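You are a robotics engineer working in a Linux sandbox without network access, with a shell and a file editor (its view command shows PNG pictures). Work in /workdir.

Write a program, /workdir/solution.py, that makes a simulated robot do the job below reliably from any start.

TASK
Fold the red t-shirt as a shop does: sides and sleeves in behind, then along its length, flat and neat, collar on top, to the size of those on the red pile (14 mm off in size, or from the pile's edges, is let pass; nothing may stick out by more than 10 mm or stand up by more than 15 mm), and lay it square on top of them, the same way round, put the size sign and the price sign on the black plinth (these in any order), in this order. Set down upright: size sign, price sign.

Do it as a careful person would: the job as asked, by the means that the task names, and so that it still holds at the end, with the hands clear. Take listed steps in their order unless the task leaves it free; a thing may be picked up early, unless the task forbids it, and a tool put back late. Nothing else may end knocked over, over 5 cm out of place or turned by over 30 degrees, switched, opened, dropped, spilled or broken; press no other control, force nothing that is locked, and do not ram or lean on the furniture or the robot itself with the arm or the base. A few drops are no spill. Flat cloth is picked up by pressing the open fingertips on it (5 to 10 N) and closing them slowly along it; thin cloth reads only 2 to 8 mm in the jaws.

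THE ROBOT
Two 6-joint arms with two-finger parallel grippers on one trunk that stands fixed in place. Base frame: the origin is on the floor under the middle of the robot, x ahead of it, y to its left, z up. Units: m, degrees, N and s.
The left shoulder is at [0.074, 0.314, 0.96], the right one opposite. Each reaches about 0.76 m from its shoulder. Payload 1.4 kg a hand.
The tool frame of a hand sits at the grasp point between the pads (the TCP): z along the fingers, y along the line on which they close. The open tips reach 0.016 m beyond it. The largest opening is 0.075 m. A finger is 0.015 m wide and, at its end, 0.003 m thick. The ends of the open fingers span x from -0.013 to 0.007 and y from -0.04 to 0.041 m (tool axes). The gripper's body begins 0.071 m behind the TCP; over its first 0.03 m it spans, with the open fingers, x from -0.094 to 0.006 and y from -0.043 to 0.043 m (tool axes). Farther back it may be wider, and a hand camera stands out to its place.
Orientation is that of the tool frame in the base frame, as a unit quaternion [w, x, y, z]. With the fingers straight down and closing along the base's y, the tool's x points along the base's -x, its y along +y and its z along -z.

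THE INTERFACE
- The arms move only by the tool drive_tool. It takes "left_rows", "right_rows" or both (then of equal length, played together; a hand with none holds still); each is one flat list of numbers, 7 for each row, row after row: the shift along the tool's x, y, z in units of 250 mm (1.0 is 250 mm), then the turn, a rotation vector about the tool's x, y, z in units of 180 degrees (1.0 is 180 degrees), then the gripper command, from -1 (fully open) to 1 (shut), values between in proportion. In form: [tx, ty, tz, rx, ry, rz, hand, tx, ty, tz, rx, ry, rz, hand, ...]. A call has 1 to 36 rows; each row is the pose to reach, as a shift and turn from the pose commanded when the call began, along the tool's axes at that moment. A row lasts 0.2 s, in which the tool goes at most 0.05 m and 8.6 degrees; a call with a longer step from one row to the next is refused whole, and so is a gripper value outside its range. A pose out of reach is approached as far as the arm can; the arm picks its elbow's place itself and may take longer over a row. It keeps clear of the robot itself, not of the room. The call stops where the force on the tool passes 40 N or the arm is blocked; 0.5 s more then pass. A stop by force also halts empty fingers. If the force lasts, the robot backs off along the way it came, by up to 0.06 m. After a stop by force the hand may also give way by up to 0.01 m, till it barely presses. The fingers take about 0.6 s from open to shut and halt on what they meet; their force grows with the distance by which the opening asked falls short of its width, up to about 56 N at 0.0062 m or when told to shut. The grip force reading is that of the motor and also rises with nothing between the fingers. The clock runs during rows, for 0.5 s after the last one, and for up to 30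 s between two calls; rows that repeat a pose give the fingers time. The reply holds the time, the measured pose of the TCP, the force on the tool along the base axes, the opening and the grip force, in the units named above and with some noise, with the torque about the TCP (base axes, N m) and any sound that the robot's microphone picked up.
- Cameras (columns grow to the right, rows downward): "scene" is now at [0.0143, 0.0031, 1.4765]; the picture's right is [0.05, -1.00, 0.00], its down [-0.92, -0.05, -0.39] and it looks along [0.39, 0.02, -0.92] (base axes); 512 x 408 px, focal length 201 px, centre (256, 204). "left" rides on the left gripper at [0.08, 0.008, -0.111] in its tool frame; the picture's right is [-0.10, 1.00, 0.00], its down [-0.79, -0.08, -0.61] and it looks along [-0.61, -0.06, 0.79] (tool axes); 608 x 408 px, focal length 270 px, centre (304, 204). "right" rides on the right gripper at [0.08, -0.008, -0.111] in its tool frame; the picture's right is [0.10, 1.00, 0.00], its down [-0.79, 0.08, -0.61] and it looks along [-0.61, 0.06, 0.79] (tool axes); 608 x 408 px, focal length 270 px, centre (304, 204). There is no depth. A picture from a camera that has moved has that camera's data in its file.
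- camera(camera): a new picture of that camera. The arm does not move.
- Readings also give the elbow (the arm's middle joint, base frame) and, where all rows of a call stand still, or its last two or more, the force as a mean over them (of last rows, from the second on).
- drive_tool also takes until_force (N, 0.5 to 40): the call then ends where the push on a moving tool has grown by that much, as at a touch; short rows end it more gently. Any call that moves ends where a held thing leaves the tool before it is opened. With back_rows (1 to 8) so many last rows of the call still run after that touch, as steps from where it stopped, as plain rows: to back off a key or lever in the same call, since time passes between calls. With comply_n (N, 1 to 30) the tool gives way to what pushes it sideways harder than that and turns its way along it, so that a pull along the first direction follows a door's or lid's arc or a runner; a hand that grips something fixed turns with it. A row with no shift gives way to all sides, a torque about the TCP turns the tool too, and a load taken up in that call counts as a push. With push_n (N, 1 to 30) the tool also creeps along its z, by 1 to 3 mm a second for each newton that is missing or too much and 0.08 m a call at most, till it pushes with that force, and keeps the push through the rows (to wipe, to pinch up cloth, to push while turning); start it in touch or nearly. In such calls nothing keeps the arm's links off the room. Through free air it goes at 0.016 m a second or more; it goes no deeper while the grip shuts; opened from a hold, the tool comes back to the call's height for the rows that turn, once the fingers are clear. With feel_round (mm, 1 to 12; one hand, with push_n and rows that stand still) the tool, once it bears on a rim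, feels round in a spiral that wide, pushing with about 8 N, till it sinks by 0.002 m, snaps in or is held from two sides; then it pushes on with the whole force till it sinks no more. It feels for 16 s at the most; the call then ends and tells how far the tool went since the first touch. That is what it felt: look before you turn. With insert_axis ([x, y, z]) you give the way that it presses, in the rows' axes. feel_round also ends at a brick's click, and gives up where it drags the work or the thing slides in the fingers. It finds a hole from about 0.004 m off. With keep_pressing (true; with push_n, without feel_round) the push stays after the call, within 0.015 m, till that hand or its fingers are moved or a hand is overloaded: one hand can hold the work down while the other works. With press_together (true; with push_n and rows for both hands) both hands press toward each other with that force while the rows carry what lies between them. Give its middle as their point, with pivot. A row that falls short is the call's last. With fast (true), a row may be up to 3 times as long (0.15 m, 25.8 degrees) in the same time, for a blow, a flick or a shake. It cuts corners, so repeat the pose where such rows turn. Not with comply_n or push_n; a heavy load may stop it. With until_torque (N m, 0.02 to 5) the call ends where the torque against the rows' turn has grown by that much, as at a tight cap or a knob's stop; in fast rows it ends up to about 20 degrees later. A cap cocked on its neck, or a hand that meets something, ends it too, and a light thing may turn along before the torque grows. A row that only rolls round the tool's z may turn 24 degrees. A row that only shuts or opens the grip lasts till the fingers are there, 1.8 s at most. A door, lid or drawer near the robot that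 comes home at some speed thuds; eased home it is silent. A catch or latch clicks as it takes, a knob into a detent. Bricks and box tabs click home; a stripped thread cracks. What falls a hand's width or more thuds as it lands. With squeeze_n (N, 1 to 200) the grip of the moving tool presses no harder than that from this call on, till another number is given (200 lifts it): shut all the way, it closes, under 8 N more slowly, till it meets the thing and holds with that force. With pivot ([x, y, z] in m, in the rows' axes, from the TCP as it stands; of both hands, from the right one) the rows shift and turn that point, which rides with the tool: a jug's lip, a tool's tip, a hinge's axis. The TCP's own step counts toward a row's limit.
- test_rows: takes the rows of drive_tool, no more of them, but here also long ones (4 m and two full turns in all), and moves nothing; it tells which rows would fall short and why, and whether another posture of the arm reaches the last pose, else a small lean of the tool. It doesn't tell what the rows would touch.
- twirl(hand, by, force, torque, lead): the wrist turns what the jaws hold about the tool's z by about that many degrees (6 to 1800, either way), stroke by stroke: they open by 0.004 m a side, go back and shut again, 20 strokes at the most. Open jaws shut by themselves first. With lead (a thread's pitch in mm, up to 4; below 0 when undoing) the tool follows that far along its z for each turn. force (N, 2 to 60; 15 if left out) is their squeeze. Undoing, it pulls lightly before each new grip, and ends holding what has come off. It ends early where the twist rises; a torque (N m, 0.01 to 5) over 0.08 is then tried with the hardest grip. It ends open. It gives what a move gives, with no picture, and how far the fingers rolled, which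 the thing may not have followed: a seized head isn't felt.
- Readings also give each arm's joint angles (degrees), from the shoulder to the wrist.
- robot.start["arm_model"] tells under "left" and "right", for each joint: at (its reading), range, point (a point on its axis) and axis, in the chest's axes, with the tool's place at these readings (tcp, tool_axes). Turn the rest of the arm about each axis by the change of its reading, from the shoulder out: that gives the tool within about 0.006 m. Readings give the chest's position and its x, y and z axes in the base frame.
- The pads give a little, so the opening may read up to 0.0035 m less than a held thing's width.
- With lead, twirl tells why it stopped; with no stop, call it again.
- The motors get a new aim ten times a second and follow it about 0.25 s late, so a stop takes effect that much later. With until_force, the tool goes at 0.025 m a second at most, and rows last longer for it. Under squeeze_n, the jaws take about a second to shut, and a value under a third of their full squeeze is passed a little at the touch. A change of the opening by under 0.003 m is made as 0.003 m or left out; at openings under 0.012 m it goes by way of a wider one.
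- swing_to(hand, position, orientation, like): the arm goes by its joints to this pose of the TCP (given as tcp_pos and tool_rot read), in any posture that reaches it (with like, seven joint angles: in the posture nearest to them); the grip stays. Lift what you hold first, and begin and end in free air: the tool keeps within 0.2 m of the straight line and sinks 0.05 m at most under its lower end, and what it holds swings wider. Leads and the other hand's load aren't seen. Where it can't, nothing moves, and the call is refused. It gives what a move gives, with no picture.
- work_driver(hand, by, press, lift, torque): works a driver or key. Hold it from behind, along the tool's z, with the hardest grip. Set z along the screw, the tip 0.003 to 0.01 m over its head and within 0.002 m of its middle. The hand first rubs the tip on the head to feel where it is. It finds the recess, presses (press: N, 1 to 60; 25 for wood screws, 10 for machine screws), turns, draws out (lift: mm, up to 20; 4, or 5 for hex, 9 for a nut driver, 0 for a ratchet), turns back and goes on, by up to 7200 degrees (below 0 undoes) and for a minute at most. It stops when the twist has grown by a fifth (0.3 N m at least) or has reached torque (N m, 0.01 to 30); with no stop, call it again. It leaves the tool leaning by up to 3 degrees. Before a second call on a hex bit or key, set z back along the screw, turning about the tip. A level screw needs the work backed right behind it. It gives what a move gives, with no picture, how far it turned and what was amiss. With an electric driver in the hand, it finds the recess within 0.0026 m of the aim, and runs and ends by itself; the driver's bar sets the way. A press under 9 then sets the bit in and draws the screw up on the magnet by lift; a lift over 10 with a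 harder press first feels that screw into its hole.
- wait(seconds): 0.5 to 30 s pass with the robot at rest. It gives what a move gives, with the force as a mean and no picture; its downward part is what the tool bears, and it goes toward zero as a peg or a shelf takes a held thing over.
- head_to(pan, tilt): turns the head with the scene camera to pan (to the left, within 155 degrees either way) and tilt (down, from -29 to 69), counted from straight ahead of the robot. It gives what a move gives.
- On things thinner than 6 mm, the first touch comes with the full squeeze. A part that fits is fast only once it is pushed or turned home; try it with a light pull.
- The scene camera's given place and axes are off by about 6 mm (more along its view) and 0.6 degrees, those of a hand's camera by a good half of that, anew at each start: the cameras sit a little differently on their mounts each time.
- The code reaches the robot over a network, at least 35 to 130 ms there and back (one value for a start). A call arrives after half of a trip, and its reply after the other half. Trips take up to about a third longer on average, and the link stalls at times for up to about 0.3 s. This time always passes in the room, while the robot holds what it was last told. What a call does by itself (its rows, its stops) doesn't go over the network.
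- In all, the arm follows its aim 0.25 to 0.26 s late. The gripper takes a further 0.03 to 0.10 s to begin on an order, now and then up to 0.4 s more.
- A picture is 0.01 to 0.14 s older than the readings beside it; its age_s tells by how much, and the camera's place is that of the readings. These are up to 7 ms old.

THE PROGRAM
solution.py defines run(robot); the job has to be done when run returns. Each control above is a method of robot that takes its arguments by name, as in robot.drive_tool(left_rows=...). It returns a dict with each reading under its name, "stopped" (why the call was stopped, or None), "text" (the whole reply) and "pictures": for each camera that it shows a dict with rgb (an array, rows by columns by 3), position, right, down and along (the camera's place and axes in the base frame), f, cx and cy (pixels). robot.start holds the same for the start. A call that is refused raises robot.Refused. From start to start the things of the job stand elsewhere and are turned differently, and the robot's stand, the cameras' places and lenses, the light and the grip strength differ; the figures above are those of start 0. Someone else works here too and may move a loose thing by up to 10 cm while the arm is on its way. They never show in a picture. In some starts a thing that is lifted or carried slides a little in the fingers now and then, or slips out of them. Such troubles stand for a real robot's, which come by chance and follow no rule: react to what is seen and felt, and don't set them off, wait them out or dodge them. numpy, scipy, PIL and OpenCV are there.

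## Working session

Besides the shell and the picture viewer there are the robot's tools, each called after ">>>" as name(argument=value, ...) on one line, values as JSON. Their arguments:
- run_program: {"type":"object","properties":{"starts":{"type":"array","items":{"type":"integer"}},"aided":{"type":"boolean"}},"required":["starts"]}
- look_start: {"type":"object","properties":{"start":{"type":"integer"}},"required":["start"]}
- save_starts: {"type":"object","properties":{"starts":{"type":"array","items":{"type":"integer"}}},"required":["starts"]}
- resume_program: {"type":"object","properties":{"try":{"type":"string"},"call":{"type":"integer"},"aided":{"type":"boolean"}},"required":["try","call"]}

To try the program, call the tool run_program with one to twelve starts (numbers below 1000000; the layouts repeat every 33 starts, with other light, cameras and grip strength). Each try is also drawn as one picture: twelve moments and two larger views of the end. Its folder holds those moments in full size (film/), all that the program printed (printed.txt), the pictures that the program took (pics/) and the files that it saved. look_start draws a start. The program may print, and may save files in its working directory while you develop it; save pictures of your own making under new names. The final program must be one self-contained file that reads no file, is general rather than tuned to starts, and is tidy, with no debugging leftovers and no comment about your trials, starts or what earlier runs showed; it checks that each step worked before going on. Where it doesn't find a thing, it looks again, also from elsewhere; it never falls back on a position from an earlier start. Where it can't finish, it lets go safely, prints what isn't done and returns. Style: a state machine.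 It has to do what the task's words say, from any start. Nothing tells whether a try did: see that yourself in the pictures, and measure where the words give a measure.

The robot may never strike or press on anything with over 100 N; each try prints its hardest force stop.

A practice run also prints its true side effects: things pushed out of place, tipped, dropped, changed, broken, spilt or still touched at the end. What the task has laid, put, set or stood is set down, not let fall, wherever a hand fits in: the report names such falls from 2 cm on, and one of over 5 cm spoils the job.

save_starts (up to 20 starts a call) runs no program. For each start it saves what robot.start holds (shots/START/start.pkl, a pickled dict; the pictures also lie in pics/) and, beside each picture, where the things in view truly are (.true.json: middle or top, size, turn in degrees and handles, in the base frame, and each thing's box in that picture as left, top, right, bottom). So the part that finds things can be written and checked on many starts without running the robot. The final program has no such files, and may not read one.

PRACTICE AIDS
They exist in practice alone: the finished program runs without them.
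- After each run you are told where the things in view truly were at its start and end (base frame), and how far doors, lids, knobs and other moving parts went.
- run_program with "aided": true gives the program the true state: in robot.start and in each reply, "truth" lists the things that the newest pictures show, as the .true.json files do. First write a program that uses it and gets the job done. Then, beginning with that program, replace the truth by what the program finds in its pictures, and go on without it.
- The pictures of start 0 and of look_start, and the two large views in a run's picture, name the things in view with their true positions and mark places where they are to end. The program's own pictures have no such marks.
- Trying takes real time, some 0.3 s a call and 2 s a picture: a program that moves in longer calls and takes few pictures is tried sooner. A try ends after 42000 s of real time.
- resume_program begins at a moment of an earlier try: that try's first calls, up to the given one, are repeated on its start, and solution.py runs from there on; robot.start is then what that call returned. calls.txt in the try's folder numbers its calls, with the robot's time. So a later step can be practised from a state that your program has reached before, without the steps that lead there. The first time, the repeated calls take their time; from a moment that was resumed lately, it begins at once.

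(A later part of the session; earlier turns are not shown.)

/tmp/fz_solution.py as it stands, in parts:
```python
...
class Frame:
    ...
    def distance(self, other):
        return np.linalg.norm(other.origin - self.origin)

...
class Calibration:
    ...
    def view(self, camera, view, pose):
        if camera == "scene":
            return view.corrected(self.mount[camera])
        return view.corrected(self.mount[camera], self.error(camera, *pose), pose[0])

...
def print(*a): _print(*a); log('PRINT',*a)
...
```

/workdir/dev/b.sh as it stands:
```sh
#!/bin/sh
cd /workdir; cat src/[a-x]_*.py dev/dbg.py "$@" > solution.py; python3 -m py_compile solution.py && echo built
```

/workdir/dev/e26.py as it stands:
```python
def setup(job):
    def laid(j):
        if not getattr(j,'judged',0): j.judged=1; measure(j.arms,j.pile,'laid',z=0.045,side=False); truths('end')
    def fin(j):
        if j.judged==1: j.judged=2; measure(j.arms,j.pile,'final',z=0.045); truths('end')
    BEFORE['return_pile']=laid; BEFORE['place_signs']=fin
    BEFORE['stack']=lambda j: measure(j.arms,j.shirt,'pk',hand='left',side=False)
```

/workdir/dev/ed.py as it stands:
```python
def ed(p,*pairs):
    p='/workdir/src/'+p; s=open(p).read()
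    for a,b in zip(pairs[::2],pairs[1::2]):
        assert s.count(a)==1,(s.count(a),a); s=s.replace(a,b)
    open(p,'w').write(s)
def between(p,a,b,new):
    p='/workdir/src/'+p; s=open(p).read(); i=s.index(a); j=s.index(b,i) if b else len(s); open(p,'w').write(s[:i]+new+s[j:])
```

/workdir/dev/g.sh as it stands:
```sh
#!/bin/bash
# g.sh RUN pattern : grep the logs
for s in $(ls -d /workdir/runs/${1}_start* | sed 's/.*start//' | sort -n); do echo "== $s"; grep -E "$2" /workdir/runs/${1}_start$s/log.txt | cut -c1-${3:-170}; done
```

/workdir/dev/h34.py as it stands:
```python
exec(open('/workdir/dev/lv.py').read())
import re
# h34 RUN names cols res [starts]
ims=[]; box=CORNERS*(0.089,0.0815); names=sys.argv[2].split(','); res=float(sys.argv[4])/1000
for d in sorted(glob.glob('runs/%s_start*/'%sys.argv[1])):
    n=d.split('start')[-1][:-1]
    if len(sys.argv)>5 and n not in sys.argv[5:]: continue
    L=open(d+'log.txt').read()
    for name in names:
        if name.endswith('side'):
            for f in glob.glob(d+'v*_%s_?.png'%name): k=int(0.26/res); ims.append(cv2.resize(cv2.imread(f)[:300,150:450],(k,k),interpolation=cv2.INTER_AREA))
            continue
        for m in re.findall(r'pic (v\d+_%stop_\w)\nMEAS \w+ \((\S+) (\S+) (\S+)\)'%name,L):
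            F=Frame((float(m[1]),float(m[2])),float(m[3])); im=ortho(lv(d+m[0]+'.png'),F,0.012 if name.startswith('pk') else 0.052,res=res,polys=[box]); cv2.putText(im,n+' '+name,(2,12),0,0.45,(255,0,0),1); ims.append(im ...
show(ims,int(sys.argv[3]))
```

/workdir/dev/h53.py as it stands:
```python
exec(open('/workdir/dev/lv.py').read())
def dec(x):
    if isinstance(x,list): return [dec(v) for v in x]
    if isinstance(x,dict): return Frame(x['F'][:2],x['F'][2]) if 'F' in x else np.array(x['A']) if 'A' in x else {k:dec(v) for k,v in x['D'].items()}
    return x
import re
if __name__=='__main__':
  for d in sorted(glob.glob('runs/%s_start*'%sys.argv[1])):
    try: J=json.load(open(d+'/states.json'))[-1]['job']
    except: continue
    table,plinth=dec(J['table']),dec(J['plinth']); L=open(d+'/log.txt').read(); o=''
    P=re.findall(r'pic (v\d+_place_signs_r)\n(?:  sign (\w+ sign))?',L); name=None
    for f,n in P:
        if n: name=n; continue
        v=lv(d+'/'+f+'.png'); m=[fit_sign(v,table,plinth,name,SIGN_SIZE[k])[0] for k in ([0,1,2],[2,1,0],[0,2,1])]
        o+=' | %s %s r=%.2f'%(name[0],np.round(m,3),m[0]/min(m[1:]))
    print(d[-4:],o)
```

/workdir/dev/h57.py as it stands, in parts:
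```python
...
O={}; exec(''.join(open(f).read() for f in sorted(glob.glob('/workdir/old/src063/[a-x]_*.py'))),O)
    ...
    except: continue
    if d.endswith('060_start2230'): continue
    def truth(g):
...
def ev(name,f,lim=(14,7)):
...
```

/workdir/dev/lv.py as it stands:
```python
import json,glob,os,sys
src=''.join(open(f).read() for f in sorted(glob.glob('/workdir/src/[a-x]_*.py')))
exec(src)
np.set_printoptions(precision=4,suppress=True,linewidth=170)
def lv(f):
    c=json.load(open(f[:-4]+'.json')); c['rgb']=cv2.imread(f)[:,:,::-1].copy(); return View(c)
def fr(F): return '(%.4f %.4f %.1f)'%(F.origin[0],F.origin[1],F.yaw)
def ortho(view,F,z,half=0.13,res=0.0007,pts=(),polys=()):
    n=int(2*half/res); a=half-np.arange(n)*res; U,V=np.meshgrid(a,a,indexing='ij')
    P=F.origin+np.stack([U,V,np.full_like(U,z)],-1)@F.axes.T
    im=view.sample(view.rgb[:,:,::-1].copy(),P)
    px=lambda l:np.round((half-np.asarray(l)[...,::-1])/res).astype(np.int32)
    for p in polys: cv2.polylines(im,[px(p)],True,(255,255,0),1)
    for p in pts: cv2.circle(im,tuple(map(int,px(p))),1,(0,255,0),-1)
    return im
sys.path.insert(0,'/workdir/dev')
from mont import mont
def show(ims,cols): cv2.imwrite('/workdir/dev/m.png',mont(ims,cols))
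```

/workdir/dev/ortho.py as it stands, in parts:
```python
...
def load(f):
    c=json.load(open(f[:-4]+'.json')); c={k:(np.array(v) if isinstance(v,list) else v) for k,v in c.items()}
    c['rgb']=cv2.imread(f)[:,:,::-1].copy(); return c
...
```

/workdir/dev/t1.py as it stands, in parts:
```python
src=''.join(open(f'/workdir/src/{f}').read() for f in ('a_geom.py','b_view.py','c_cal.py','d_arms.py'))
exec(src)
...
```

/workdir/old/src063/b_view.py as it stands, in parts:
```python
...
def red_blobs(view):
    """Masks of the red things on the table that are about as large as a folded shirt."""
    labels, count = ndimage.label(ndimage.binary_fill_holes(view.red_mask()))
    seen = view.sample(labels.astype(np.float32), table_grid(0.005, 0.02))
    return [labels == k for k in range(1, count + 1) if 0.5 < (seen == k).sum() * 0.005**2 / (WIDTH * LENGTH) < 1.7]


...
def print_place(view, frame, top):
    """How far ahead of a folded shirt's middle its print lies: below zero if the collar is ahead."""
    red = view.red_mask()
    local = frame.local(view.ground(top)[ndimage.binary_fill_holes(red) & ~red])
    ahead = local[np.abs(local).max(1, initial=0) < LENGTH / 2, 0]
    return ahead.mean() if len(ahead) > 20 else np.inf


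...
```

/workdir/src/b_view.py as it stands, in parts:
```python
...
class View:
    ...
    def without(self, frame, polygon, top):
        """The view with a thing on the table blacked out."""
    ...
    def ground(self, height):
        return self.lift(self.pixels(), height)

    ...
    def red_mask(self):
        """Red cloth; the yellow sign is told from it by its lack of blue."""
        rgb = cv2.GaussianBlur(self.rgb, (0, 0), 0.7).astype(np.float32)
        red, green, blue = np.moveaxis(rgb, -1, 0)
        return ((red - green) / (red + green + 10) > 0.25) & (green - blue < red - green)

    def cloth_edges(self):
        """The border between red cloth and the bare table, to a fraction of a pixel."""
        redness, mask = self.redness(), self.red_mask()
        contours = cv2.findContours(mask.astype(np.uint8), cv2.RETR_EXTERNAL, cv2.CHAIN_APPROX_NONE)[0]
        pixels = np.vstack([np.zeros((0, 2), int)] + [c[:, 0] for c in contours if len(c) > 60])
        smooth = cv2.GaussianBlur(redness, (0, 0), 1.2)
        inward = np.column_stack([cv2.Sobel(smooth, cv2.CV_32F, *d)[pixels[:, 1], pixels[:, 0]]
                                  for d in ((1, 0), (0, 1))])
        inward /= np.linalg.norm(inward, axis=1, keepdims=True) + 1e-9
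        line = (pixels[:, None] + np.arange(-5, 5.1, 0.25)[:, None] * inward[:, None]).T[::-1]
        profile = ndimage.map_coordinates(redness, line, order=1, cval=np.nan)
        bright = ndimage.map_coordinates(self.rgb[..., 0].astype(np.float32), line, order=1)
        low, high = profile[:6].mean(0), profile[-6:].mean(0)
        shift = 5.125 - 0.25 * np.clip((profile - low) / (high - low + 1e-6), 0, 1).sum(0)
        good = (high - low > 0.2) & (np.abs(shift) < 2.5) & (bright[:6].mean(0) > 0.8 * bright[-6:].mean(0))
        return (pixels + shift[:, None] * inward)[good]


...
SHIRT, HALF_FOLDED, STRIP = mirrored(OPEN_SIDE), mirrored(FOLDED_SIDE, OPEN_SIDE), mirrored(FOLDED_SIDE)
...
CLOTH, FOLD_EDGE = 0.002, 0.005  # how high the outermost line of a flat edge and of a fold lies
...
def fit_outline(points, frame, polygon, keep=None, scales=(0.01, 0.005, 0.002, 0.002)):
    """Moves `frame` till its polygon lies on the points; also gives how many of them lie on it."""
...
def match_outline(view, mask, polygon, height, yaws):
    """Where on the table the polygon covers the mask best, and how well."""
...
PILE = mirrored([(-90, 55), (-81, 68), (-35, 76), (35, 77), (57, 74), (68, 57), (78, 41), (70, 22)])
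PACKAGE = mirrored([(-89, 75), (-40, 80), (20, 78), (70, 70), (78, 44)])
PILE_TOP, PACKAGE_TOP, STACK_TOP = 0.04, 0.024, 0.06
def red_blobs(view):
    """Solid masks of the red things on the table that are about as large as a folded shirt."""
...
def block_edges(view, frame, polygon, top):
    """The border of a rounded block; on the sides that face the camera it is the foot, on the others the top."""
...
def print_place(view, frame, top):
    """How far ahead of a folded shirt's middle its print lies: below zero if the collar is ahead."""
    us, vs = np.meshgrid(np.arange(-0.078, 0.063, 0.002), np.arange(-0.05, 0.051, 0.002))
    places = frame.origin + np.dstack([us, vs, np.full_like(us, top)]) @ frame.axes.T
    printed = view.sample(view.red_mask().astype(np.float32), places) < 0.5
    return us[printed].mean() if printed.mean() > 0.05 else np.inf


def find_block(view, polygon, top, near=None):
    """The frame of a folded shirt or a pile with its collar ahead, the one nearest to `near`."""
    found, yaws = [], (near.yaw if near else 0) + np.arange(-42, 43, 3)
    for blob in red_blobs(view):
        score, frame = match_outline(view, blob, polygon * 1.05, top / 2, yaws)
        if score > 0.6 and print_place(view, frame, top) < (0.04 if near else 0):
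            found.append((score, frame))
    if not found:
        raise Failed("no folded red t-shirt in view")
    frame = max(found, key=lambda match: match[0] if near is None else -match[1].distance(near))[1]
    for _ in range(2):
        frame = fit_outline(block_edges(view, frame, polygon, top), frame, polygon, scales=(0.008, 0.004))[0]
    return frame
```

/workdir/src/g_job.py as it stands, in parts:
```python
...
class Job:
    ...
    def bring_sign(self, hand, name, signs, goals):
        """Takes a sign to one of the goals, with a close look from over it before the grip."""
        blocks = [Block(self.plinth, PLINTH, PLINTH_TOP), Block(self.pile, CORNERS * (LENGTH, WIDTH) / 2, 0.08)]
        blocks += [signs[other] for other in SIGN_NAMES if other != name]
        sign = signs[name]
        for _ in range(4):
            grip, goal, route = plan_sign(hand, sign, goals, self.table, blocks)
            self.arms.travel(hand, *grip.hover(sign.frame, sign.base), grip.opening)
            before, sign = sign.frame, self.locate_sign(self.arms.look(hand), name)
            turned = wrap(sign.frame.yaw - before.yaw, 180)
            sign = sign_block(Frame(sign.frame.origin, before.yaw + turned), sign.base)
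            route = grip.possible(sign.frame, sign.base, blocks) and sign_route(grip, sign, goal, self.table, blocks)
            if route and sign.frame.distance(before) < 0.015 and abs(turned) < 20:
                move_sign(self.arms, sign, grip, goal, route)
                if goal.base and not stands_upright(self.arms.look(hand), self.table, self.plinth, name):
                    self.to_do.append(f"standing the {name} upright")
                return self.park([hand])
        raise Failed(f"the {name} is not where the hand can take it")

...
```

```bash
cd /workdir && cp old/src063/b_view.py src/b_view.py && python3 - <<'E'
exec(open('/workdir/dev/ed.py').read())
ed('b_view.py','''    def cloth_edges(self):''','''    def cloth_mask(self):
        """Red cloth with its print, which may reach to the collar."""
        red = self.red_mask()
        return ndimage.binary_fill_holes(red | ndimage.binary_closing(red, np.ones((1, 11))))

    def cloth_edges(self):''',
'ndimage.label(ndimage.binary_fill_holes(view.red_mask()))','ndimage.label(view.cloth_mask())',
'''    red = view.red_mask()
    local = frame.local(view.ground(top)[ndimage.binary_fill_holes(red) & ~red])''','''    local = frame.local(view.ground(top)[view.cloth_mask() & ~view.red_mask()])''')
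E
sed -i "s/if d.endswith('060_start2230'): continue/if d.endswith(('060_start2230','056_start2203')): continue/" dev/h57.py
cat > /tmp/t.py <<'E'
exec(open('/workdir/dev/h57.py').read())
ev('old',O['find_block']); ev('closing',find_block)
def mk(n,scales,grow=1.05):
  def fb(view, polygon, top, near=None):
    found, yaws = [], (near.yaw if near else 0) + np.arange(-42, 43, 3)
    for blob in red_blobs(view):
        score, frame = match_outline(view, blob, polygon * grow, top / 2, yaws)
        if score > 0.6 and print_place(view, frame, top) < (0.04 if near else 0):
            found.append((score, frame))
    frame = max(found, key=lambda match: match[0] if near is None else -match[1].distance(near))[1]
    for _ in range(n):
        frame = fit_outline(block_edges(view, frame, polygon, top), frame, polygon, scales=scales)[0]
    return frame
  return fb
ev('4',mk(4,(0.008,0.004))); ev('wide',mk(3,(0.012,0.006))); ev('grow',mk(2,(0.008,0.004),1.15))
E
python3 /tmp/t.py;  python3 dev/h56.py 061 | grep -E "2251|2245|FAIL"
```

```text
   056_start2193 v41 [-1. -4.  7.]
  fail 061_start2251 v41
  fail 061_start2251 v42
  fail 061_start2251 v43
  fail 061_start2251 v44
old 156 mean [ 0.6 -2.3  2.1] sd [2.5 2.6 2. ] max [ 7.9 11.3  7.1]
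   056_start2193 v41 [-1. -4.  7.]
   060_start2231 v44 [ 12. -10.   6.]
  fail 061_start2251 v42
closing 159 mean [ 0.8 -2.4  2.1] sd [2.7 2.8 2. ] max [12.1 11.3  7.1]
   056_start2193 v41 [-1. -4.  7.]
   060_start2219 v47 [3. 4. 8.]
  fail 061_start2251 v42
4 159 mean [ 0.5 -2.1  2.2] sd [2.3 2.6 2. ] max [7.9 9.2 7.9]
   056_start2193 v41 [-2. -4.  7.]
   060_start2219 v47 [4. 2. 8.]
  fail 061_start2251 v42
wide 159 mean [ 0.8 -2.2  2.2] sd [2.3 2.6 2. ] max [8.3 9.1 8.4]
   056_start2193 v41 [-1. -4.  7.]
   060_start2219 v47 [4. 3. 8.]
  fail 061_start2251 v42
grow 159 mean [ 0.6 -2.2  2.2] sd [2.3 2.6 2. ] max [7.9 9.1 8.4]
061_start2245 beyond 0.000 print  -22 |  -20  -20  -22 | bare  -32  -35  -35 | pk  -23 | survey  -32
061_start2251 beyond 0.000 print   11 |    9 FAIL   10    8 | bare  -32  -34  -35  -36 | pk  -23 | survey  -32
```

```bash
cd /workdir && python3 - <<'E'
exec(open('/workdir/dev/ed.py').read())
ed('b_view.py','''    for _ in range(2):
        frame = fit_outline(block_edges''','''    for _ in range(4):
        frame = fit_outline(block_edges''')
E
cat > /tmp/t.py <<'E'
__name__='x'
exec(open('/workdir/dev/h53.py').read())
O={}; exec(''.join(open(f).read() for f in sorted(glob.glob('/workdir/old/src063/[a-x]_*.py'))),O)
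R=[]
for d in sorted(glob.glob('runs/05[5-9]_start*')+glob.glob('runs/06*_start*')):
    try: S=json.load(open(d+'/states.json'))
    except: continue
    jobs=[]
    for s,g in zip([s for s in S if s['state']=='fetch_pile'],sorted(glob.glob(d+'/v*_fetch_pile_s.png'))):
        jobs.append((g,lv(g).without(dec(s['job']['shirt']),PACKAGE*1.05,PACKAGE_TOP),PILE,PILE_TOP,dec(s['job']['pile'])))
    s=[s for s in S if s['state']=='clear_room']; g=sorted(glob.glob(d+'/v*_survey_s.png'))
    if s and g: jobs.append((g[-1],lv(g[-1]).without(dec(s[0]['job']['shirt']),SHIRT,CLOTH),PILE,PILE_TOP))
    for st in ('line_up','stack'):
        for s,g in zip([s for s in S if s['state']==st][:1],sorted(glob.glob(d+'/v*_%s_s.png'%st))):
            jobs.append((g,lv(g).without(dec(s['job']['pile']),PILE*1.05,PILE_TOP),PACKAGE,PACKAGE_TOP,dec(s['job']['shirt'])))
    for g,v,*a in jobs:
        r=[]
        for f in (find_block,O['find_block']):
            try: r.append(f(v,*a))
            except Exception as e: r.append(None)
        if None in r: print(g,[x is not None for x in r]); continue
        R.append((r[0].distance(r[1])*1000,r[0].yaw-r[1].yaw))
        if R[-1][0]>1 or abs(R[-1][1])>1: print(g,np.round(R[-1],1))
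print(len(R),np.abs(R).mean(0))
E
python3 /tmp/t.py; dev/b.sh dev/e26.py
```

```text
311 [0.0192 0.0263]
built
```

>>> run_program(starts=[2284,2287,2288,2289,2292,2293,2294,2295,2296,2304,2307,2309], aided=true)

```text
start 2284: the program ran to its end; ended at 680 s after 328 calls; force stops 0; side effects: none; picture: runs/064_start2284/film.png
truly, at the start (base frame, m): red t-shirt middle [0.538, -0.023, 0.742], its own corners (two of the hem, then the upper outer ends) [[0.35, -0.15, 0.742], [0.364, 0.119, 0.744], [0.635, 0.181, 0.743], [0.616, -0.236, 0.743]], the middle of its top edge [0.698, -0.031, 0.742], 100% lying open; size sign middle [0.366, 0.262, 0.761], turned 30.0 degrees; black plinth top [0.365, -0.44, 0.755], turned -90.0 degrees; price sign middle [0.405, 0.138, 0.761], turned 33.0 degrees; folded red t-shirt middle [0.583, -0.371, 0.77], turned -101.0 degrees; folded red t-shirt middle [0.58, -0.375, 0.75], turned -103.0 degrees
truly, at the end (base frame, m): red t-shirt middle [0.56, -0.369, 0.791], its own corners (two of the hem, then the upper outer ends) [[0.636, -0.366, 0.791], [0.622, -0.401, 0.791], [0.587, -0.333, 0.793], [0.565, -0.393, 0.785]], the middle of its top edge [0.642, -0.383, 0.788], 27% lying open; size sign middle [0.366, -0.488, 0.776], turned -90.0 degrees; black plinth top [0.365, -0.44, 0.755], turned -90.0 degrees; price sign middle [0.365, -0.402, 0.776], turned -90.0 degrees
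clear_room: the fingers did not catch the sign
The job is done.

start 2287: the program ran to its end; ended at 645 s after 303 calls; force stops 0; side effects: none; picture: runs/064_start2287/film.png
truly, at the start (base frame, m): red t-shirt middle [0.46, 0.024, 0.742], its own corners (two of the hem, then the upper outer ends) [[0.278, -0.111, 0.742], [0.277, 0.158, 0.745], [0.547, 0.233, 0.743], [0.548, -0.185, 0.743]], the middle of its top edge [0.62, 0.024, 0.742], 100% lying open; size sign middle [0.38, 0.393, 0.761], turned 164.0 degrees; black plinth top [0.315, -0.44, 0.755], turned -90.0 degrees; price sign middle [0.589, 0.198, 0.761], turned -84.0 degrees
truly, at the end (base frame, m): red t-shirt middle [0.544, -0.389, 0.791], its own corners (two of the hem, then the upper outer ends) [[0.618, -0.405, 0.795], [0.598, -0.458, 0.791], [0.571, -0.363, 0.797], [0.528, -0.373, 0.785]], the middle of its top edge [0.608, -0.42, 0.786], 28% lying open; size sign middle [0.312, -0.4, 0.776], turned 92.0 degrees; black plinth top [0.315, -0.44, 0.755], turned -90.0 degrees; price sign middle [0.313, -0.484, 0.776], turned -90.0 degrees
The job is done.

start 2288: the program ran to its end; ended at 575 s after 268 calls; force stops 0; side effects: none; picture: runs/064_start2288/film.png
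truly, at the start (base frame, m): red t-shirt middle [0.54, 0.092, 0.742], its own corners (two of the hem, then the upper outer ends) [[0.4, -0.086, 0.742], [0.329, 0.173, 0.745], [0.57, 0.317, 0.743], [0.68, -0.087, 0.743]], the middle of its top edge [0.696, 0.134, 0.742], 100% lying open; size sign middle [0.467, 0.385, 0.761], turned 73.0 degrees; black plinth top [0.365, -0.29, 0.755], turned -90.0 degrees; price sign middle [0.544, 0.45, 0.761], turned 165.0 degrees; folded red t-shirt middle [0.57, -0.276, 0.77], turned -86.0 degrees; folded red t-shirt middle [0.569, -0.272, 0.75], turned -89.0 degrees
truly, at the end (base frame, m): red t-shirt middle [0.548, -0.271, 0.792], its own corners (two of the hem, then the upper outer ends) [[0.606, -0.261, 0.8], [0.624, -0.303, 0.79], [0.572, -0.233, 0.799], [0.551, -0.282, 0.785]], the middle of its top edge [0.628, -0.263, 0.783], 28% lying open; size sign middle [0.364, -0.336, 0.776], turned -89.0 degrees; black plinth top [0.365, -0.29, 0.755], turned -90.0 degrees; price sign middle [0.364, -0.249, 0.776], turned 89.0 degrees
The job is done.

start 2289: the program ran to its end; ended at 601 s after 281 calls; force stops 0; side effects: none; picture: runs/064_start2289/film.png
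truly, at the start (base frame, m): red t-shirt middle [0.472, 0.08, 0.742], its own corners (two of the hem, then the upper outer ends) [[0.332, -0.098, 0.742], [0.261, 0.162, 0.745], [0.502, 0.305, 0.743], [0.612, -0.099, 0.743]], the middle of its top edge [0.628, 0.122, 0.742], 100% lying open; size sign middle [0.324, 0.356, 0.761], turned -120.0 degrees; black plinth top [0.315, -0.29, 0.755], turned -90.0 degrees; price sign middle [0.452, 0.443, 0.761], turned -40.0 degrees; folded red t-shirt middle [0.466, -0.319, 0.77], turned -82.0 degrees; folded red t-shirt middle [0.464, -0.312, 0.75], turned -85.0 degrees
truly, at the end (base frame, m): red t-shirt middle [0.456, -0.317, 0.792], its own corners (two of the hem, then the upper outer ends) [[0.518, -0.311, 0.796], [0.513, -0.33, 0.793], [0.489, -0.283, 0.801], [0.443, -0.319, 0.785]], the middle of its top edge [0.536, -0.319, 0.782], 27% lying open; size sign middle [0.317, -0.337, 0.776], turned 86.0 degrees; black plinth top [0.315, -0.29, 0.755], turned -90.0 degrees; price sign middle [0.317, -0.252, 0.776], turned -92.0 degrees; folded red t-shirt middle [0.465, -0.318, 0.77], turned -92.0 degrees; folded red t-shirt middle [0.462, -0.32, 0.75], turned -91.0 degrees
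The job is done.

start 2292: the program ran to its end; ended at 624 s after 299 calls; force stops 0; side effects: none; picture: runs/064_start2292/film.png
truly, at the start (base frame, m): red t-shirt middle [0.465, 0.016, 0.742], its own corners (two of the hem, then the upper outer ends) [[0.294, -0.133, 0.742], [0.272, 0.136, 0.745], [0.535, 0.232, 0.743], [0.569, -0.185, 0.743]], the middle of its top edge [0.625, 0.029, 0.742], 100% lying open; size sign middle [0.387, 0.221, 0.761], turned -12.0 degrees; black plinth top [0.315, -0.34, 0.755], turned -90.0 degrees; price sign middle [0.313, 0.263, 0.761], turned 66.0 degrees; folded red t-shirt middle [0.455, -0.413, 0.77], turned -98.0 degrees; folded red t-shirt middle [0.452, -0.416, 0.75], turned -101.0 degrees
truly, at the end (base frame, m): red t-shirt middle [0.452, -0.409, 0.791], its own corners (two of the hem, then the upper outer ends) [[0.524, -0.418, 0.792], [0.517, -0.446, 0.791], [0.478, -0.36, 0.796], [0.442, -0.406, 0.785]], the middle of its top edge [0.534, -0.432, 0.786], 27% lying open; size sign middle [0.312, -0.298, 0.776], turned -91.0 degrees; black plinth top [0.315, -0.34, 0.755], turned -90.0 degrees; price sign middle [0.31, -0.383, 0.776], turned 89.0 degrees; folded red t-shirt middle [0.462, -0.415, 0.77], turned -105.0 degrees; folded red t-shirt middle [0.458, -0.424, 0.75], turned -103.0 degrees
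The job is done.

start 2293: the program ran to its end; ended at 659 s after 304 calls; force stops 0; side effects: none; picture: runs/064_start2293/film.png
truly, at the start (base frame, m): red t-shirt middle [0.521, 0.005, 0.742], its own corners (two of the hem, then the upper outer ends) [[0.341, -0.133, 0.742], [0.336, 0.136, 0.745], [0.604, 0.216, 0.743], [0.613, -0.202, 0.743]], the middle of its top edge [0.681, 0.008, 0.742], 100% lying open; size sign middle [0.439, 0.212, 0.761], turned 163.0 degrees; black plinth top [0.415, -0.34, 0.755], turned -90.0 degrees; price sign middle [0.41, 0.391, 0.761], turned -156.0 degrees
truly, at the end (base frame, m): red t-shirt middle [0.583, -0.383, 0.791], its own corners (two of the hem, then the upper outer ends) [[0.647, -0.406, 0.794], [0.614, -0.445, 0.792], [0.624, -0.366, 0.794], [0.581, -0.383, 0.785]], the middle of its top edge [0.645, -0.425, 0.783], 29% lying open; size sign middle [0.415, -0.298, 0.776], turned 90.0 degrees; black plinth top [0.415, -0.34, 0.755], turned -90.0 degrees; price sign middle [0.415, -0.386, 0.776], turned 93.0 degrees
The job is done.

start 2294: the program ran to its end; ended at 622 s after 310 calls; force stops 0; side effects: none; picture: runs/064_start2294/film.png
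truly, at the start (base frame, m): red t-shirt middle [0.494, -0.016, 0.742], its own corners (two of the hem, then the upper outer ends) [[0.335, -0.178, 0.742], [0.293, 0.088, 0.745], [0.548, 0.204, 0.743], [0.613, -0.209, 0.743]], the middle of its top edge [0.652, 0.008, 0.742], 100% lying open; size sign middle [0.37, 0.314, 0.761], turned 51.0 degrees; black plinth top [0.315, -0.39, 0.755], turned -90.0 degrees; price sign middle [0.467, 0.331, 0.761], turned 165.0 degrees
truly, at the end (base frame, m): red t-shirt middle [0.588, -0.337, 0.791], its own corners (two of the hem, then the upper outer ends) [[0.664, -0.33, 0.79], [0.656, -0.36, 0.793], [0.619, -0.303, 0.794], [0.59, -0.365, 0.788]], the middle of its top edge [0.669, -0.343, 0.788], 27% lying open; size sign middle [0.315, -0.438, 0.776], turned -91.0 degrees; black plinth top [0.315, -0.39, 0.755], turned -90.0 degrees; price sign middle [0.316, -0.352, 0.776], turned 89.0 degrees
The job is done.

start 2295: the program ran to its end; ended at 750 s after 347 calls; force stops 0; side effects: none; picture: runs/064_start2295/film.png
truly, at the start (base frame, m): red t-shirt middle [0.509, -0.09, 0.742], its own corners (two of the hem, then the upper outer ends) [[0.317, -0.212, 0.742], [0.337, 0.057, 0.745], [0.611, 0.112, 0.743], [0.581, -0.305, 0.743]], the middle of its top edge [0.669, -0.102, 0.742], 100% lying open; size sign middle [0.367, 0.215, 0.761], turned 1.0 degrees; black plinth top [0.365, -0.44, 0.755], turned -90.0 degrees; price sign middle [0.372, 0.287, 0.761], turned 145.0 degrees; folded red t-shirt middle [0.52, -0.454, 0.77], turned -72.0 degrees; folded red t-shirt middle [0.517, -0.447, 0.75], turned -75.0 degrees
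truly, at the end (base frame, m): red t-shirt middle [0.514, -0.456, 0.791], its own corners (two of the hem, then the upper outer ends) [[0.58, -0.423, 0.791], [0.59, -0.47, 0.791], [0.53, -0.417, 0.794], [0.518, -0.484, 0.787]], the middle of its top edge [0.596, -0.453, 0.783], 29% lying open; size sign middle [0.36, -0.398, 0.776], turned 92.0 degrees; black plinth top [0.365, -0.44, 0.755], turned -90.0 degrees; price sign middle [0.366, -0.487, 0.776], turned 92.0 degrees; folded red t-shirt middle [0.524, -0.454, 0.77], turned -84.0 degrees; folded red t-shirt middle [0.522, -0.451, 0.75], turned -82.0 degrees
place_signs: the fingers did not catch the sign
The job is done.

start 2296: the program ran to its end; ended at 755 s after 348 calls; force stops 0; side effects: none; picture: runs/064_start2296/film.png
truly, at the start (base frame, m): red t-shirt middle [0.588, -0.093, 0.742], its own corners (two of the hem, then the upper outer ends) [[0.416, -0.241, 0.742], [0.396, 0.028, 0.745], [0.659, 0.122, 0.743], [0.691, -0.295, 0.743]], the middle of its top edge [0.748, -0.081, 0.742], 100% lying open; size sign middle [0.396, 0.2, 0.761], turned -114.0 degrees; black plinth top [0.415, -0.44, 0.755], turned -90.0 degrees; price sign middle [0.482, 0.339, 0.761], turned 150.0 degrees
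truly, at the end (base frame, m): red t-shirt middle [0.569, -0.448, 0.791], its own corners (two of the hem, then the upper outer ends) [[0.629, -0.415, 0.791], [0.644, -0.449, 0.791], [0.587, -0.412, 0.795], [0.589, -0.467, 0.788]], the middle of its top edge [0.653, -0.432, 0.782], 29% lying open; size sign middle [0.411, -0.478, 0.776], turned 90.0 degrees; black plinth top [0.415, -0.44, 0.755], turned -90.0 degrees; price sign middle [0.412, -0.393, 0.776], turned 89.0 degrees
The job is done.

start 2304: the program ran to its end; ended at 565 s after 273 calls; force stops 0; side effects: none; picture: runs/064_start2304/film.png
truly, at the start (base frame, m): red t-shirt middle [0.43, 0.1, 0.742], its own corners (two of the hem, then the upper outer ends) [[0.253, -0.042, 0.742], [0.242, 0.227, 0.745], [0.509, 0.312, 0.743], [0.526, -0.105, 0.743]], the middle of its top edge [0.59, 0.106, 0.742], 100% lying open; size sign middle [0.378, 0.377, 0.761], turned -127.0 degrees; black plinth top [0.315, -0.29, 0.755], turned -90.0 degrees; price sign middle [0.451, 0.371, 0.761], turned -50.0 degrees; folded red t-shirt middle [0.523, -0.279, 0.77], turned -107.0 degrees; folded red t-shirt middle [0.52, -0.282, 0.75], turned -109.0 degrees
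truly, at the end (base frame, m): red t-shirt middle [0.5, -0.268, 0.791], its own corners (two of the hem, then the upper outer ends) [[0.571, -0.274, 0.791], [0.56, -0.313, 0.791], [0.537, -0.241, 0.793], [0.498, -0.295, 0.785]], the middle of its top edge [0.583, -0.293, 0.782], 29% lying open; size sign middle [0.317, -0.252, 0.776], turned 90.0 degrees; black plinth top [0.315, -0.29, 0.755], turned -90.0 degrees; price sign middle [0.318, -0.336, 0.776], turned -91.0 degrees
The job is done.

start 2307: the program ran to its end; ended at 681 s after 324 calls; force stops 0; side effects: none; picture: runs/064_start2307/film.png
truly, at the start (base frame, m): red t-shirt middle [0.474, 0.036, 0.742], its own corners (two of the hem, then the upper outer ends) [[0.286, -0.092, 0.742], [0.297, 0.177, 0.745], [0.569, 0.241, 0.743], [0.553, -0.177, 0.743]], the middle of its top edge [0.634, 0.029, 0.742], 100% lying open; size sign middle [0.47, 0.286, 0.761], turned -9.0 degrees; black plinth top [0.365, -0.34, 0.755], turned -90.0 degrees; price sign middle [0.569, 0.391, 0.761], turned 51.0 degrees
truly, at the end (base frame, m): red t-shirt middle [0.501, -0.434, 0.791], its own corners (two of the hem, then the upper outer ends) [[0.561, -0.429, 0.793], [0.571, -0.467, 0.79], [0.537, -0.394, 0.797], [0.494, -0.449, 0.785]], the middle of its top edge [0.581, -0.448, 0.782], 28% lying open; size sign middle [0.363, -0.38, 0.776], turned 87.0 degrees; black plinth top [0.365, -0.34, 0.755], turned -90.0 degrees; price sign middle [0.365, -0.297, 0.776], turned -89.0 degrees; folded red t-shirt middle [0.509, -0.437, 0.77], turned -99.0 degrees; folded red t-shirt middle [0.506, -0.443, 0.75], turned -97.0 degrees
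The job is done.

start 2309: the program ran to its end; ended at 563 s after 268 calls; force stops 0; side effects: none; picture: runs/064_start2309/film.png
truly, at the start (base frame, m): red t-shirt middle [0.52, 0.085, 0.742], its own corners (two of the hem, then the upper outer ends) [[0.317, -0.017, 0.742], [0.363, 0.248, 0.745], [0.641, 0.276, 0.743], [0.571, -0.136, 0.743]], the middle of its top edge [0.678, 0.058, 0.742], 100% lying open; size sign middle [0.317, 0.37, 0.761], turned 116.0 degrees; black plinth top [0.315, -0.29, 0.755], turned -90.0 degrees; price sign middle [0.5, 0.466, 0.761], turned -26.0 degrees; folded red t-shirt middle [0.501, -0.23, 0.77], turned -77.0 degrees; folded red t-shirt middle [0.498, -0.222, 0.75], turned -80.0 degrees
truly, at the end (base frame, m): red t-shirt middle [0.491, -0.219, 0.792], its own corners (two of the hem, then the upper outer ends) [[0.56, -0.186, 0.79], [0.544, -0.236, 0.792], [0.504, -0.179, 0.8], [0.477, -0.228, 0.785]], the middle of its top edge [0.568, -0.2, 0.784], 28% lying open; size sign middle [0.322, -0.331, 0.776], turned 93.0 degrees; black plinth top [0.315, -0.29, 0.755], turned -90.0 degrees; price sign middle [0.321, -0.248, 0.776], turned -90.0 degrees
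The job is done.
```

```bash
cd /workdir; python3 dev/h55.py 064; dev/g.sh 064 'MEAS final' 150 | tail -30; python3 dev/h34.py 064 pk,final 6 0.8
```

```text
064 2284 pinchz  6.3  6.6 held 35 35 w 29.7 29.7 rel 69.6 71.9 end 65.9 70.7 cos 0.64 | mid  -8 neck  76 z   8 print -22 top 0.809
064 2287 pinchz  6.4  6.0 held 34 34 w 30.1 30.1 rel 67.4 66.5 end 66.7 66.4 cos 0.67 | mid  -5 neck  66 z   6 print -21 top 0.809
064 2288 pinchz  5.7  7.0 held 35 34 w 30.0 29.7 rel 70.9 69.2 end 67.7 68.7 cos 0.62 | mid  -8 neck  73 z   3 print -18 top 0.81
064 2289 pinchz  5.7  5.1 held 35 34 w 30.2 30.0 rel 65.8 64.3 end 65.6 64.9 cos 0.80 | mid  -8 neck  71 z   1 print -14 top 0.812
064 2292 pinchz  5.2  3.4 held 34 36 w 30.2 30.4 rel 63.2 63.5 end 64.7 63.2 cos 0.81 | mid -11 neck  74 z   6 print -24 top 0.808
064 2293 pinchz  6.7  7.1 held 37 34 w 30.4 29.7 rel 67.7 67.7 end 67.7 66.1 cos 0.66 | mid  -7 neck  67 z   3 print -20 top 0.808
064 2294 pinchz  5.1  5.3 held 35 34 w 29.9 29.5 rel 73.2 78.1 end 69.8 71.4 cos 0.56 | mid -10 neck  71 z   8 print -27 top 0.813
064 2295 pinchz  6.5  6.9 held 34 35 w 30.1 30.1 rel 65.3 64.8 end 65.4 64.8 cos 0.79 | mid -11 neck  72 z   3 print -24 top 0.807
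064 2296 pinchz  5.8  6.8 held 35 36 w 29.8 30.0 rel 64.4 64.7 end 65.3 66.2 cos 0.75 | mid  -9 neck  76 z   2 print -22 top 0.807
064 2304 pinchz  6.4  6.1 held 34 35 w 29.6 30.3 rel 66.8 66.9 end 68.5 67.1 cos 0.75 | mid  -6 neck  80 z   2 print -19 top 0.809
064 2307 pinchz  6.2  5.4 held 35 36 w 29.6 29.6 rel 65.3 64.6 end 66.2 65.3 cos 0.76 | mid  -8 neck  72 z   2 print -20 top 0.808
064 2309 pinchz  6.2  4.9 held 35 34 w 29.8 29.6 rel 63.6 63.9 end 64.5 65.8 cos 0.78 | mid  -9 neck  70 z   4 print -17 top 0.812
== 2284
MEAS final (0.5683 -0.3705 -5.4) u [-109.   75.] v [-78.  83.] size [[185. 161.]]
== 2287
MEAS final (0.5633 -0.3921 -24.0) u [-109.   79.] v [-77.  82.] size [[188. 158.]]
== 2288
MEAS final (0.5589 -0.2712 3.1) u [-105.   80.] v [-79.  80.] size [[185. 159.]]
== 2289
MEAS final (0.4578 -0.3235 1.8) u [-90.  77.] v [-73.  87.] size [[167. 159.]]
== 2292
MEAS final (0.4578 -0.4123 -9.9) u [-89.  79.] v [-75.  86.] size [[168. 161.]]
== 2293
MEAS final (0.5753 -0.4022 -30.6) u [-108.   78.] v [-81.  84.] size [[187. 166.]]
== 2294
MEAS final (0.6036 -0.3414 -1.3) u [-108.   78.] v [-75.  87.] size [[186. 162.]]
== 2295
MEAS final (0.5217 -0.4498 11.5) u [-84.  83.] v [-79.  99.] size [[168. 178.]]
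== 2296
MEAS final (0.5590 -0.4541 18.4) u [-91.  86.] v [-82.  94.] size [[177. 176.]]
== 2304
MEAS final (0.5092 -0.2723 -14.6) u [-105.   76.] v [-84.  78.] size [[180. 163.]]
== 2307
MEAS final (0.5095 -0.4289 -5.2) u [-101.   77.] v [-79.  79.] size [[178. 158.]]
== 2309
MEAS final (0.5063 -0.2250 12.0) u [-110.   76.] v [-79.  80.] size [[185. 159.]]
```

View /workdir/dev/m.png

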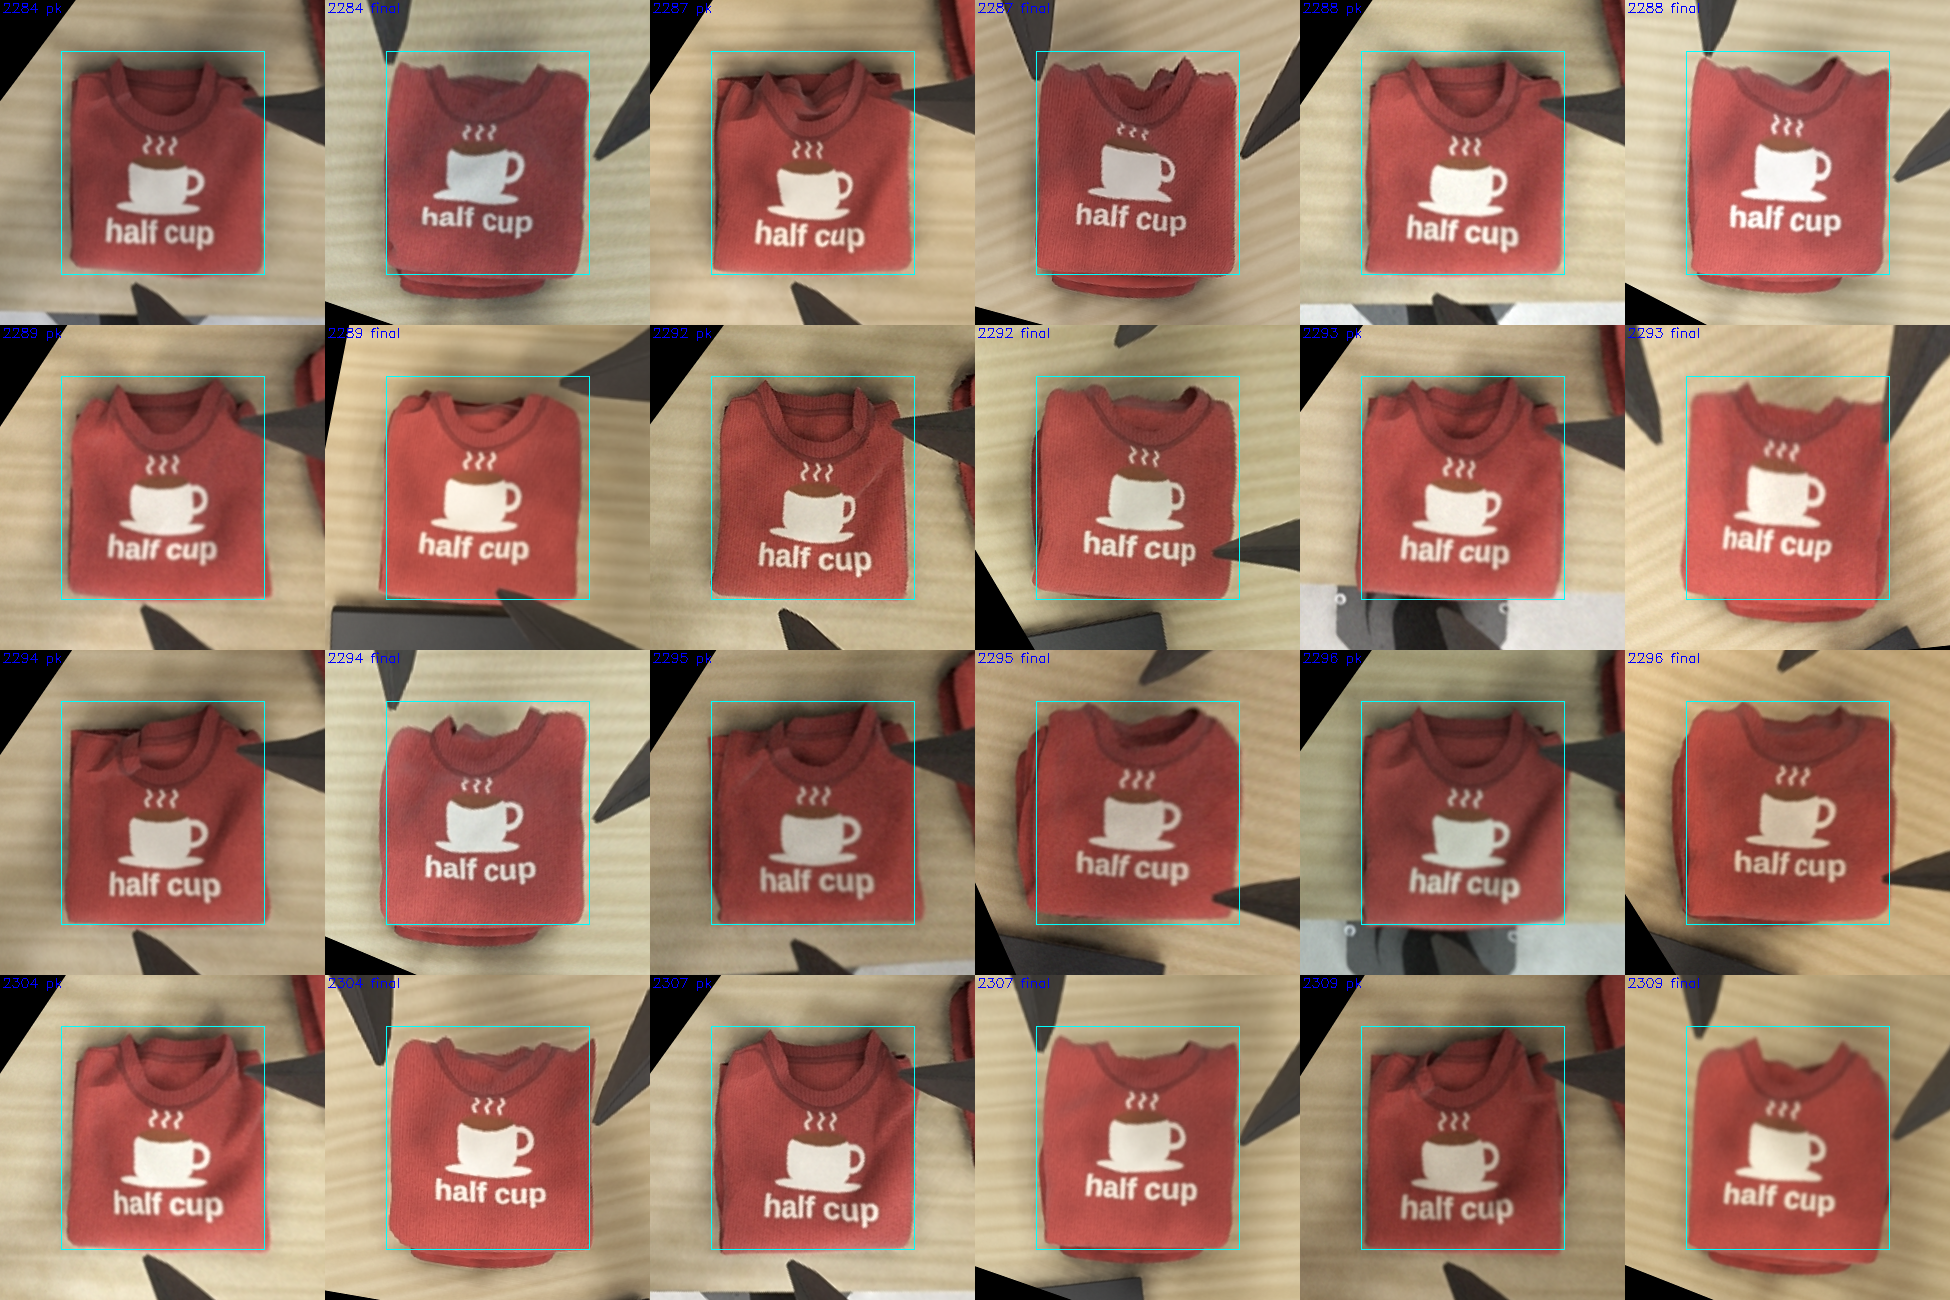

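```bash
cd /workdir && cat dev/h41.py; for r in 060 061 064; do python3 dev/h41.py $r | cut -c1-200; done; python3 - <<'E'
import json,glob
f=glob.glob('/workdir/shots/0/pics/*scene*.true.json')[0]
for t in json.load(open(f)) if isinstance(json.load(open(f)),list) else json.load(open(f)).get('things'):
    if 'shirt' in t['name']: print(t)
E
```

```text
exec(open('/workdir/dev/lv.py').read())
import re,ast
for d in sorted(glob.glob('runs/%s_start*'%sys.argv[1])):
    L=open(d+'/log.txt').read()
    # offset truth->cal from the open shirt
    m=re.search(r'TRUE survey shirt (\[.*?\]) top \S+ own (\[\[.*?\]\]) neck',L); own=np.array(ast.literal_eval(m[2]))
    s=re.search(r'STATE clear_room call \d+ t \S+ shirt \((\S+) (\S+) (\S+)\)',L); off=np.array([float(s[1]),float(s[2])])-own.mean(0)[:2]
    i=L.find('STATE stack'); 
    if i<0: continue
    m=list(re.finditer(r'TRUE \w+ shirt (\[.*?\]) top (\S+) own (\[\[.*?\]\]) neck (\[.*?\])',L[:i]))[-1]
    s=re.search(r'package \((\S+) (\S+) (\S+)\).*size (.*)',L[i:]); F=Frame((float(s[1]),float(s[2])),float(s[3]))
    own=np.array(ast.literal_eval(m[3])); c=np.array(ast.literal_eval(m[1])); nk=np.array(ast.literal_eval(m[4]))
    loc=lambda p:(F.local(p[...,:2]+off)*1000).round()
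    print(d[-4:],'off',(off*1000).round(),'centre',loc(c),'hem',loc(own).ravel(),'neck',loc(nk),'rel hem',(loc(own)-loc(c))[:,0],'size',s[4],'fails',L.count('PRINT stack'))
2215 off [-5.  9.] centre [-13.  -0.] hem [ 46.  -6.  61. -21.] neck [ 74. -12.] rel hem [59. 74.] size [164. 158.] fails 0
2219 off [-12.  -4.] centre [-10.   2.] hem [ 45.  15.  54. -40.] neck [80.  0.] rel hem [55. 64.] size [170. 164.] fails 0
2224 off [-7. -1.] centre [-13.   2.] hem [ 63.  10.  60. -29.] neck [73.  8.] rel hem [76. 73.] size [169. 161.] fails 0
2225 off [-11.  -1.] centre [-10.   0.] hem [ 55.  12.  63. -33.] neck [77.  3.] rel hem [65. 73.] size [173. 159.] fails 0
2230 off [-15.  -1.] centre [-14.   2.] hem [ 53.  14.  57. -38.] neck [75. -6.] rel hem [67. 71.] size [176. 164.] fails 0
2231 off [-1. -4.] centre [-10.   1.] hem [ 51.  10.  63. -28.] neck [77. -4.] rel hem [61. 73.] size [170. 153.] fails 0
2233 off [-2. -0.] centre [-12.   0.] hem [49. 16. 46. -7.] neck [ 76. -11.] rel hem [61. 58.] size [166. 159.] fails 0
2234 off [14.  3.] centre [-11.   3.] hem [ 55.  19.  62. -35.] neck [78. -5.] rel hem [66. 73.] size [172. 156.] fails 0
2236 off [ 6. -2.] centre [-9.  4.] hem [ 56.  15.  57. -34.] neck [81.  2.] rel hem [65. 66.] size [174. 167.] fails 0
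2237 off [-1.  4.] centre [-12.   3.] hem [ 57.  18.  53. -29.] neck [76. -1.] rel hem [69. 65.] size [171. 167.] fails 0
2240 off [-12.  -0.] centre [-11.   1.] hem [ 55.  16.  50. -30.] neck [78. -9.] rel hem [66. 61.] size [167. 170.] fails 0
2242 off [10.  0.] centre [-10.   2.] hem [ 54.  20.  57. -31.] neck [79.  7.] rel hem [64. 67.] size [173. 159.] fails 0
2135 off [13.  3.] centre [-10.  -2.] hem [ 60.  26.  62. -27.] neck [ 76. -11.] rel hem [70. 72.] size [169. 156.] fails 0
2200 off [-3.  1.] centre [-14.   1.] hem [ 43.  -2.  56. -24.] neck [64. -3.] rel hem [57. 70.] size [162. 161.] fails 0
2203 off [ 7. -4.] centre [-13.   3.] hem [ 60.  20.  62. -31.] neck [72. -4.] rel hem [73. 75.] size [181. 165.] fails 0
2230 off [-15.  -1.] centre [-14.   1.] hem [ 53.   5.  43. -24.] neck [76.  5.] rel hem [67. 57.] size [170. 166.] fails 0
2244 off [-4. -1.] centre [-10.   2.] hem [ 63.  14.  48. -26.] neck [76.  4.] rel hem [73. 58.] size [170. 167.] fails 0
2245 off [-1. -2.] centre [-11.   1.] hem [ 56.  19.  55. -26.] neck [78.  1.] rel hem [67. 66.] size [168. 164.] fails 0
2246 off [ 3. -3.] centre [-9.  0.] hem [ 64.  27.  51. -21.] neck [ 79. -10.] rel hem [73. 60.] size [174. 163.] fails 0
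2247 off [-7. -2.] centre [-13.   1.] hem [ 53.  11.  46. -22.] neck [77. -3.] rel hem [66. 59.] size [174. 168.] fails 0
2249 off [0. 3.] centre [-13.   3.] hem [52. 19. 49. -8.] neck [73. -0.] rel hem [65. 62.] size [171. 157.] fails 0
2250 off [-5. -0.] centre [-13.  -0.] hem [ 53.  16.  49. -19.] neck [76. -7.] rel hem [66. 62.] size [171. 167.] fails 0
2251 off [-4.  3.] centre [-10.   0.] hem [ 47.  14.  56. -20.] neck [79. -6.] rel hem [57. 66.] size [173. 159.] fails 0
2253 off [0. 2.] centre [-10.   0.] hem [ 51.  15.  60. -29.] neck [73. -7.] rel hem [61. 70.] size [165. 158.] fails 0
2284 off [-5.  2.] centre [-11.   1.] hem [ 60.  12.  58. -23.] neck [74. -3.] rel hem [71. 69.] size [169. 155.] fails 0
2287 off [13.  3.] centre [-11.   1.] hem [ 63.  18.  69. -33.] neck [53.  1.] rel hem [74. 80.] size [163. 158.] fails 0
2288 off [3. 2.] centre [-10.   2.] hem [ 48.  11.  64. -32.] neck [77. -0.] rel hem [58. 74.] size [169. 158.] fails 0
2289 off [-8.  1.] centre [-9.  2.] hem [50. 13. 45. -9.] neck [77.  3.] rel hem [59. 54.] size [166. 156.] fails 0
2292 off [-5.  0.] centre [-12.   2.] hem [ 56.  10.  55. -21.] neck [74. -7.] rel hem [68. 67.] size [167. 160.] fails 0
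2293 off [-9. -6.] centre [-9.  4.] hem [ 60.  18.  50. -30.] neck [74.  1.] rel hem [69. 59.] size [176. 168.] fails 0
2294 off [ 0. -1.] centre [-11.  -1.] hem [ 63.  14.  53. -16.] neck [74.  2.] rel hem [74. 64.] size [167. 161.] fails 0
2295 off [-6.  6.] centre [-8. -2.] hem [ 61.  21.  67. -25.] neck [79. -3.] rel hem [69. 75.] size [176. 163.] fails 0
2296 off [-15.  -2.] centre [-12.   0.] hem [ 55.  19.  58. -17.] neck [75. -6.] rel hem [67. 70.] size [170. 159.] fails 0
2304 off [ 2. -3.] centre [-11.  -0.] hem [ 55.  12.  55. -25.] neck [78. -5.] rel hem [66. 66.] size [180. 162.] fails 0
2307 off [0. 5.] centre [-11.   2.] hem [ 49.  15.  65. -20.] neck [75. -6.] rel hem [60. 76.] size [168. 156.] fails 0
2309 off [ 6. -2.] centre [-12.   6.] hem [ 59.  19.  36. -24.] neck [75. 12.] rel hem [71. 48.] size [175. 162.] fails 0
{'name': 'red t-shirt', 'centre': [0.572, 0.029, 0.742], 'corners': [[0.392, -0.109, 0.742], [0.663, -0.179, 0.743], [0.655, 0.24, 0.743], [0.387, 0.16, 0.745]], 'top_z': 0.749, 'own_corners': [[0.392, -0.109, 0.742], [0.387, 0.16, 0.745], [0.655, 0.24, 0.743], [0.663, -0.179, 0.743]], 'lies_open': 1.0, 'neck': [0.732, 0.032, 0.742], 'box': [210, 126, 299, 193]}
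{'name': 'folded red t-shirt', 'centre': [0.573, -0.278, 0.77], 'size': [0.163, 0.178, 0.02], 'yaw': -105.0, 'tilt': 0, 'foot_top_z': [0.76, 0.78], 'box': [309, 150, 343, 173]}
{'name': 'folded red t-shirt', 'centre': [0.57, -0.282, 0.75], 'size': [0.163, 0.178, 0.02], 'yaw': -108.0, 'tilt': 0, 'foot_top_z': [0.738, 0.762], 'box': [306, 150, 338, 176]}
```

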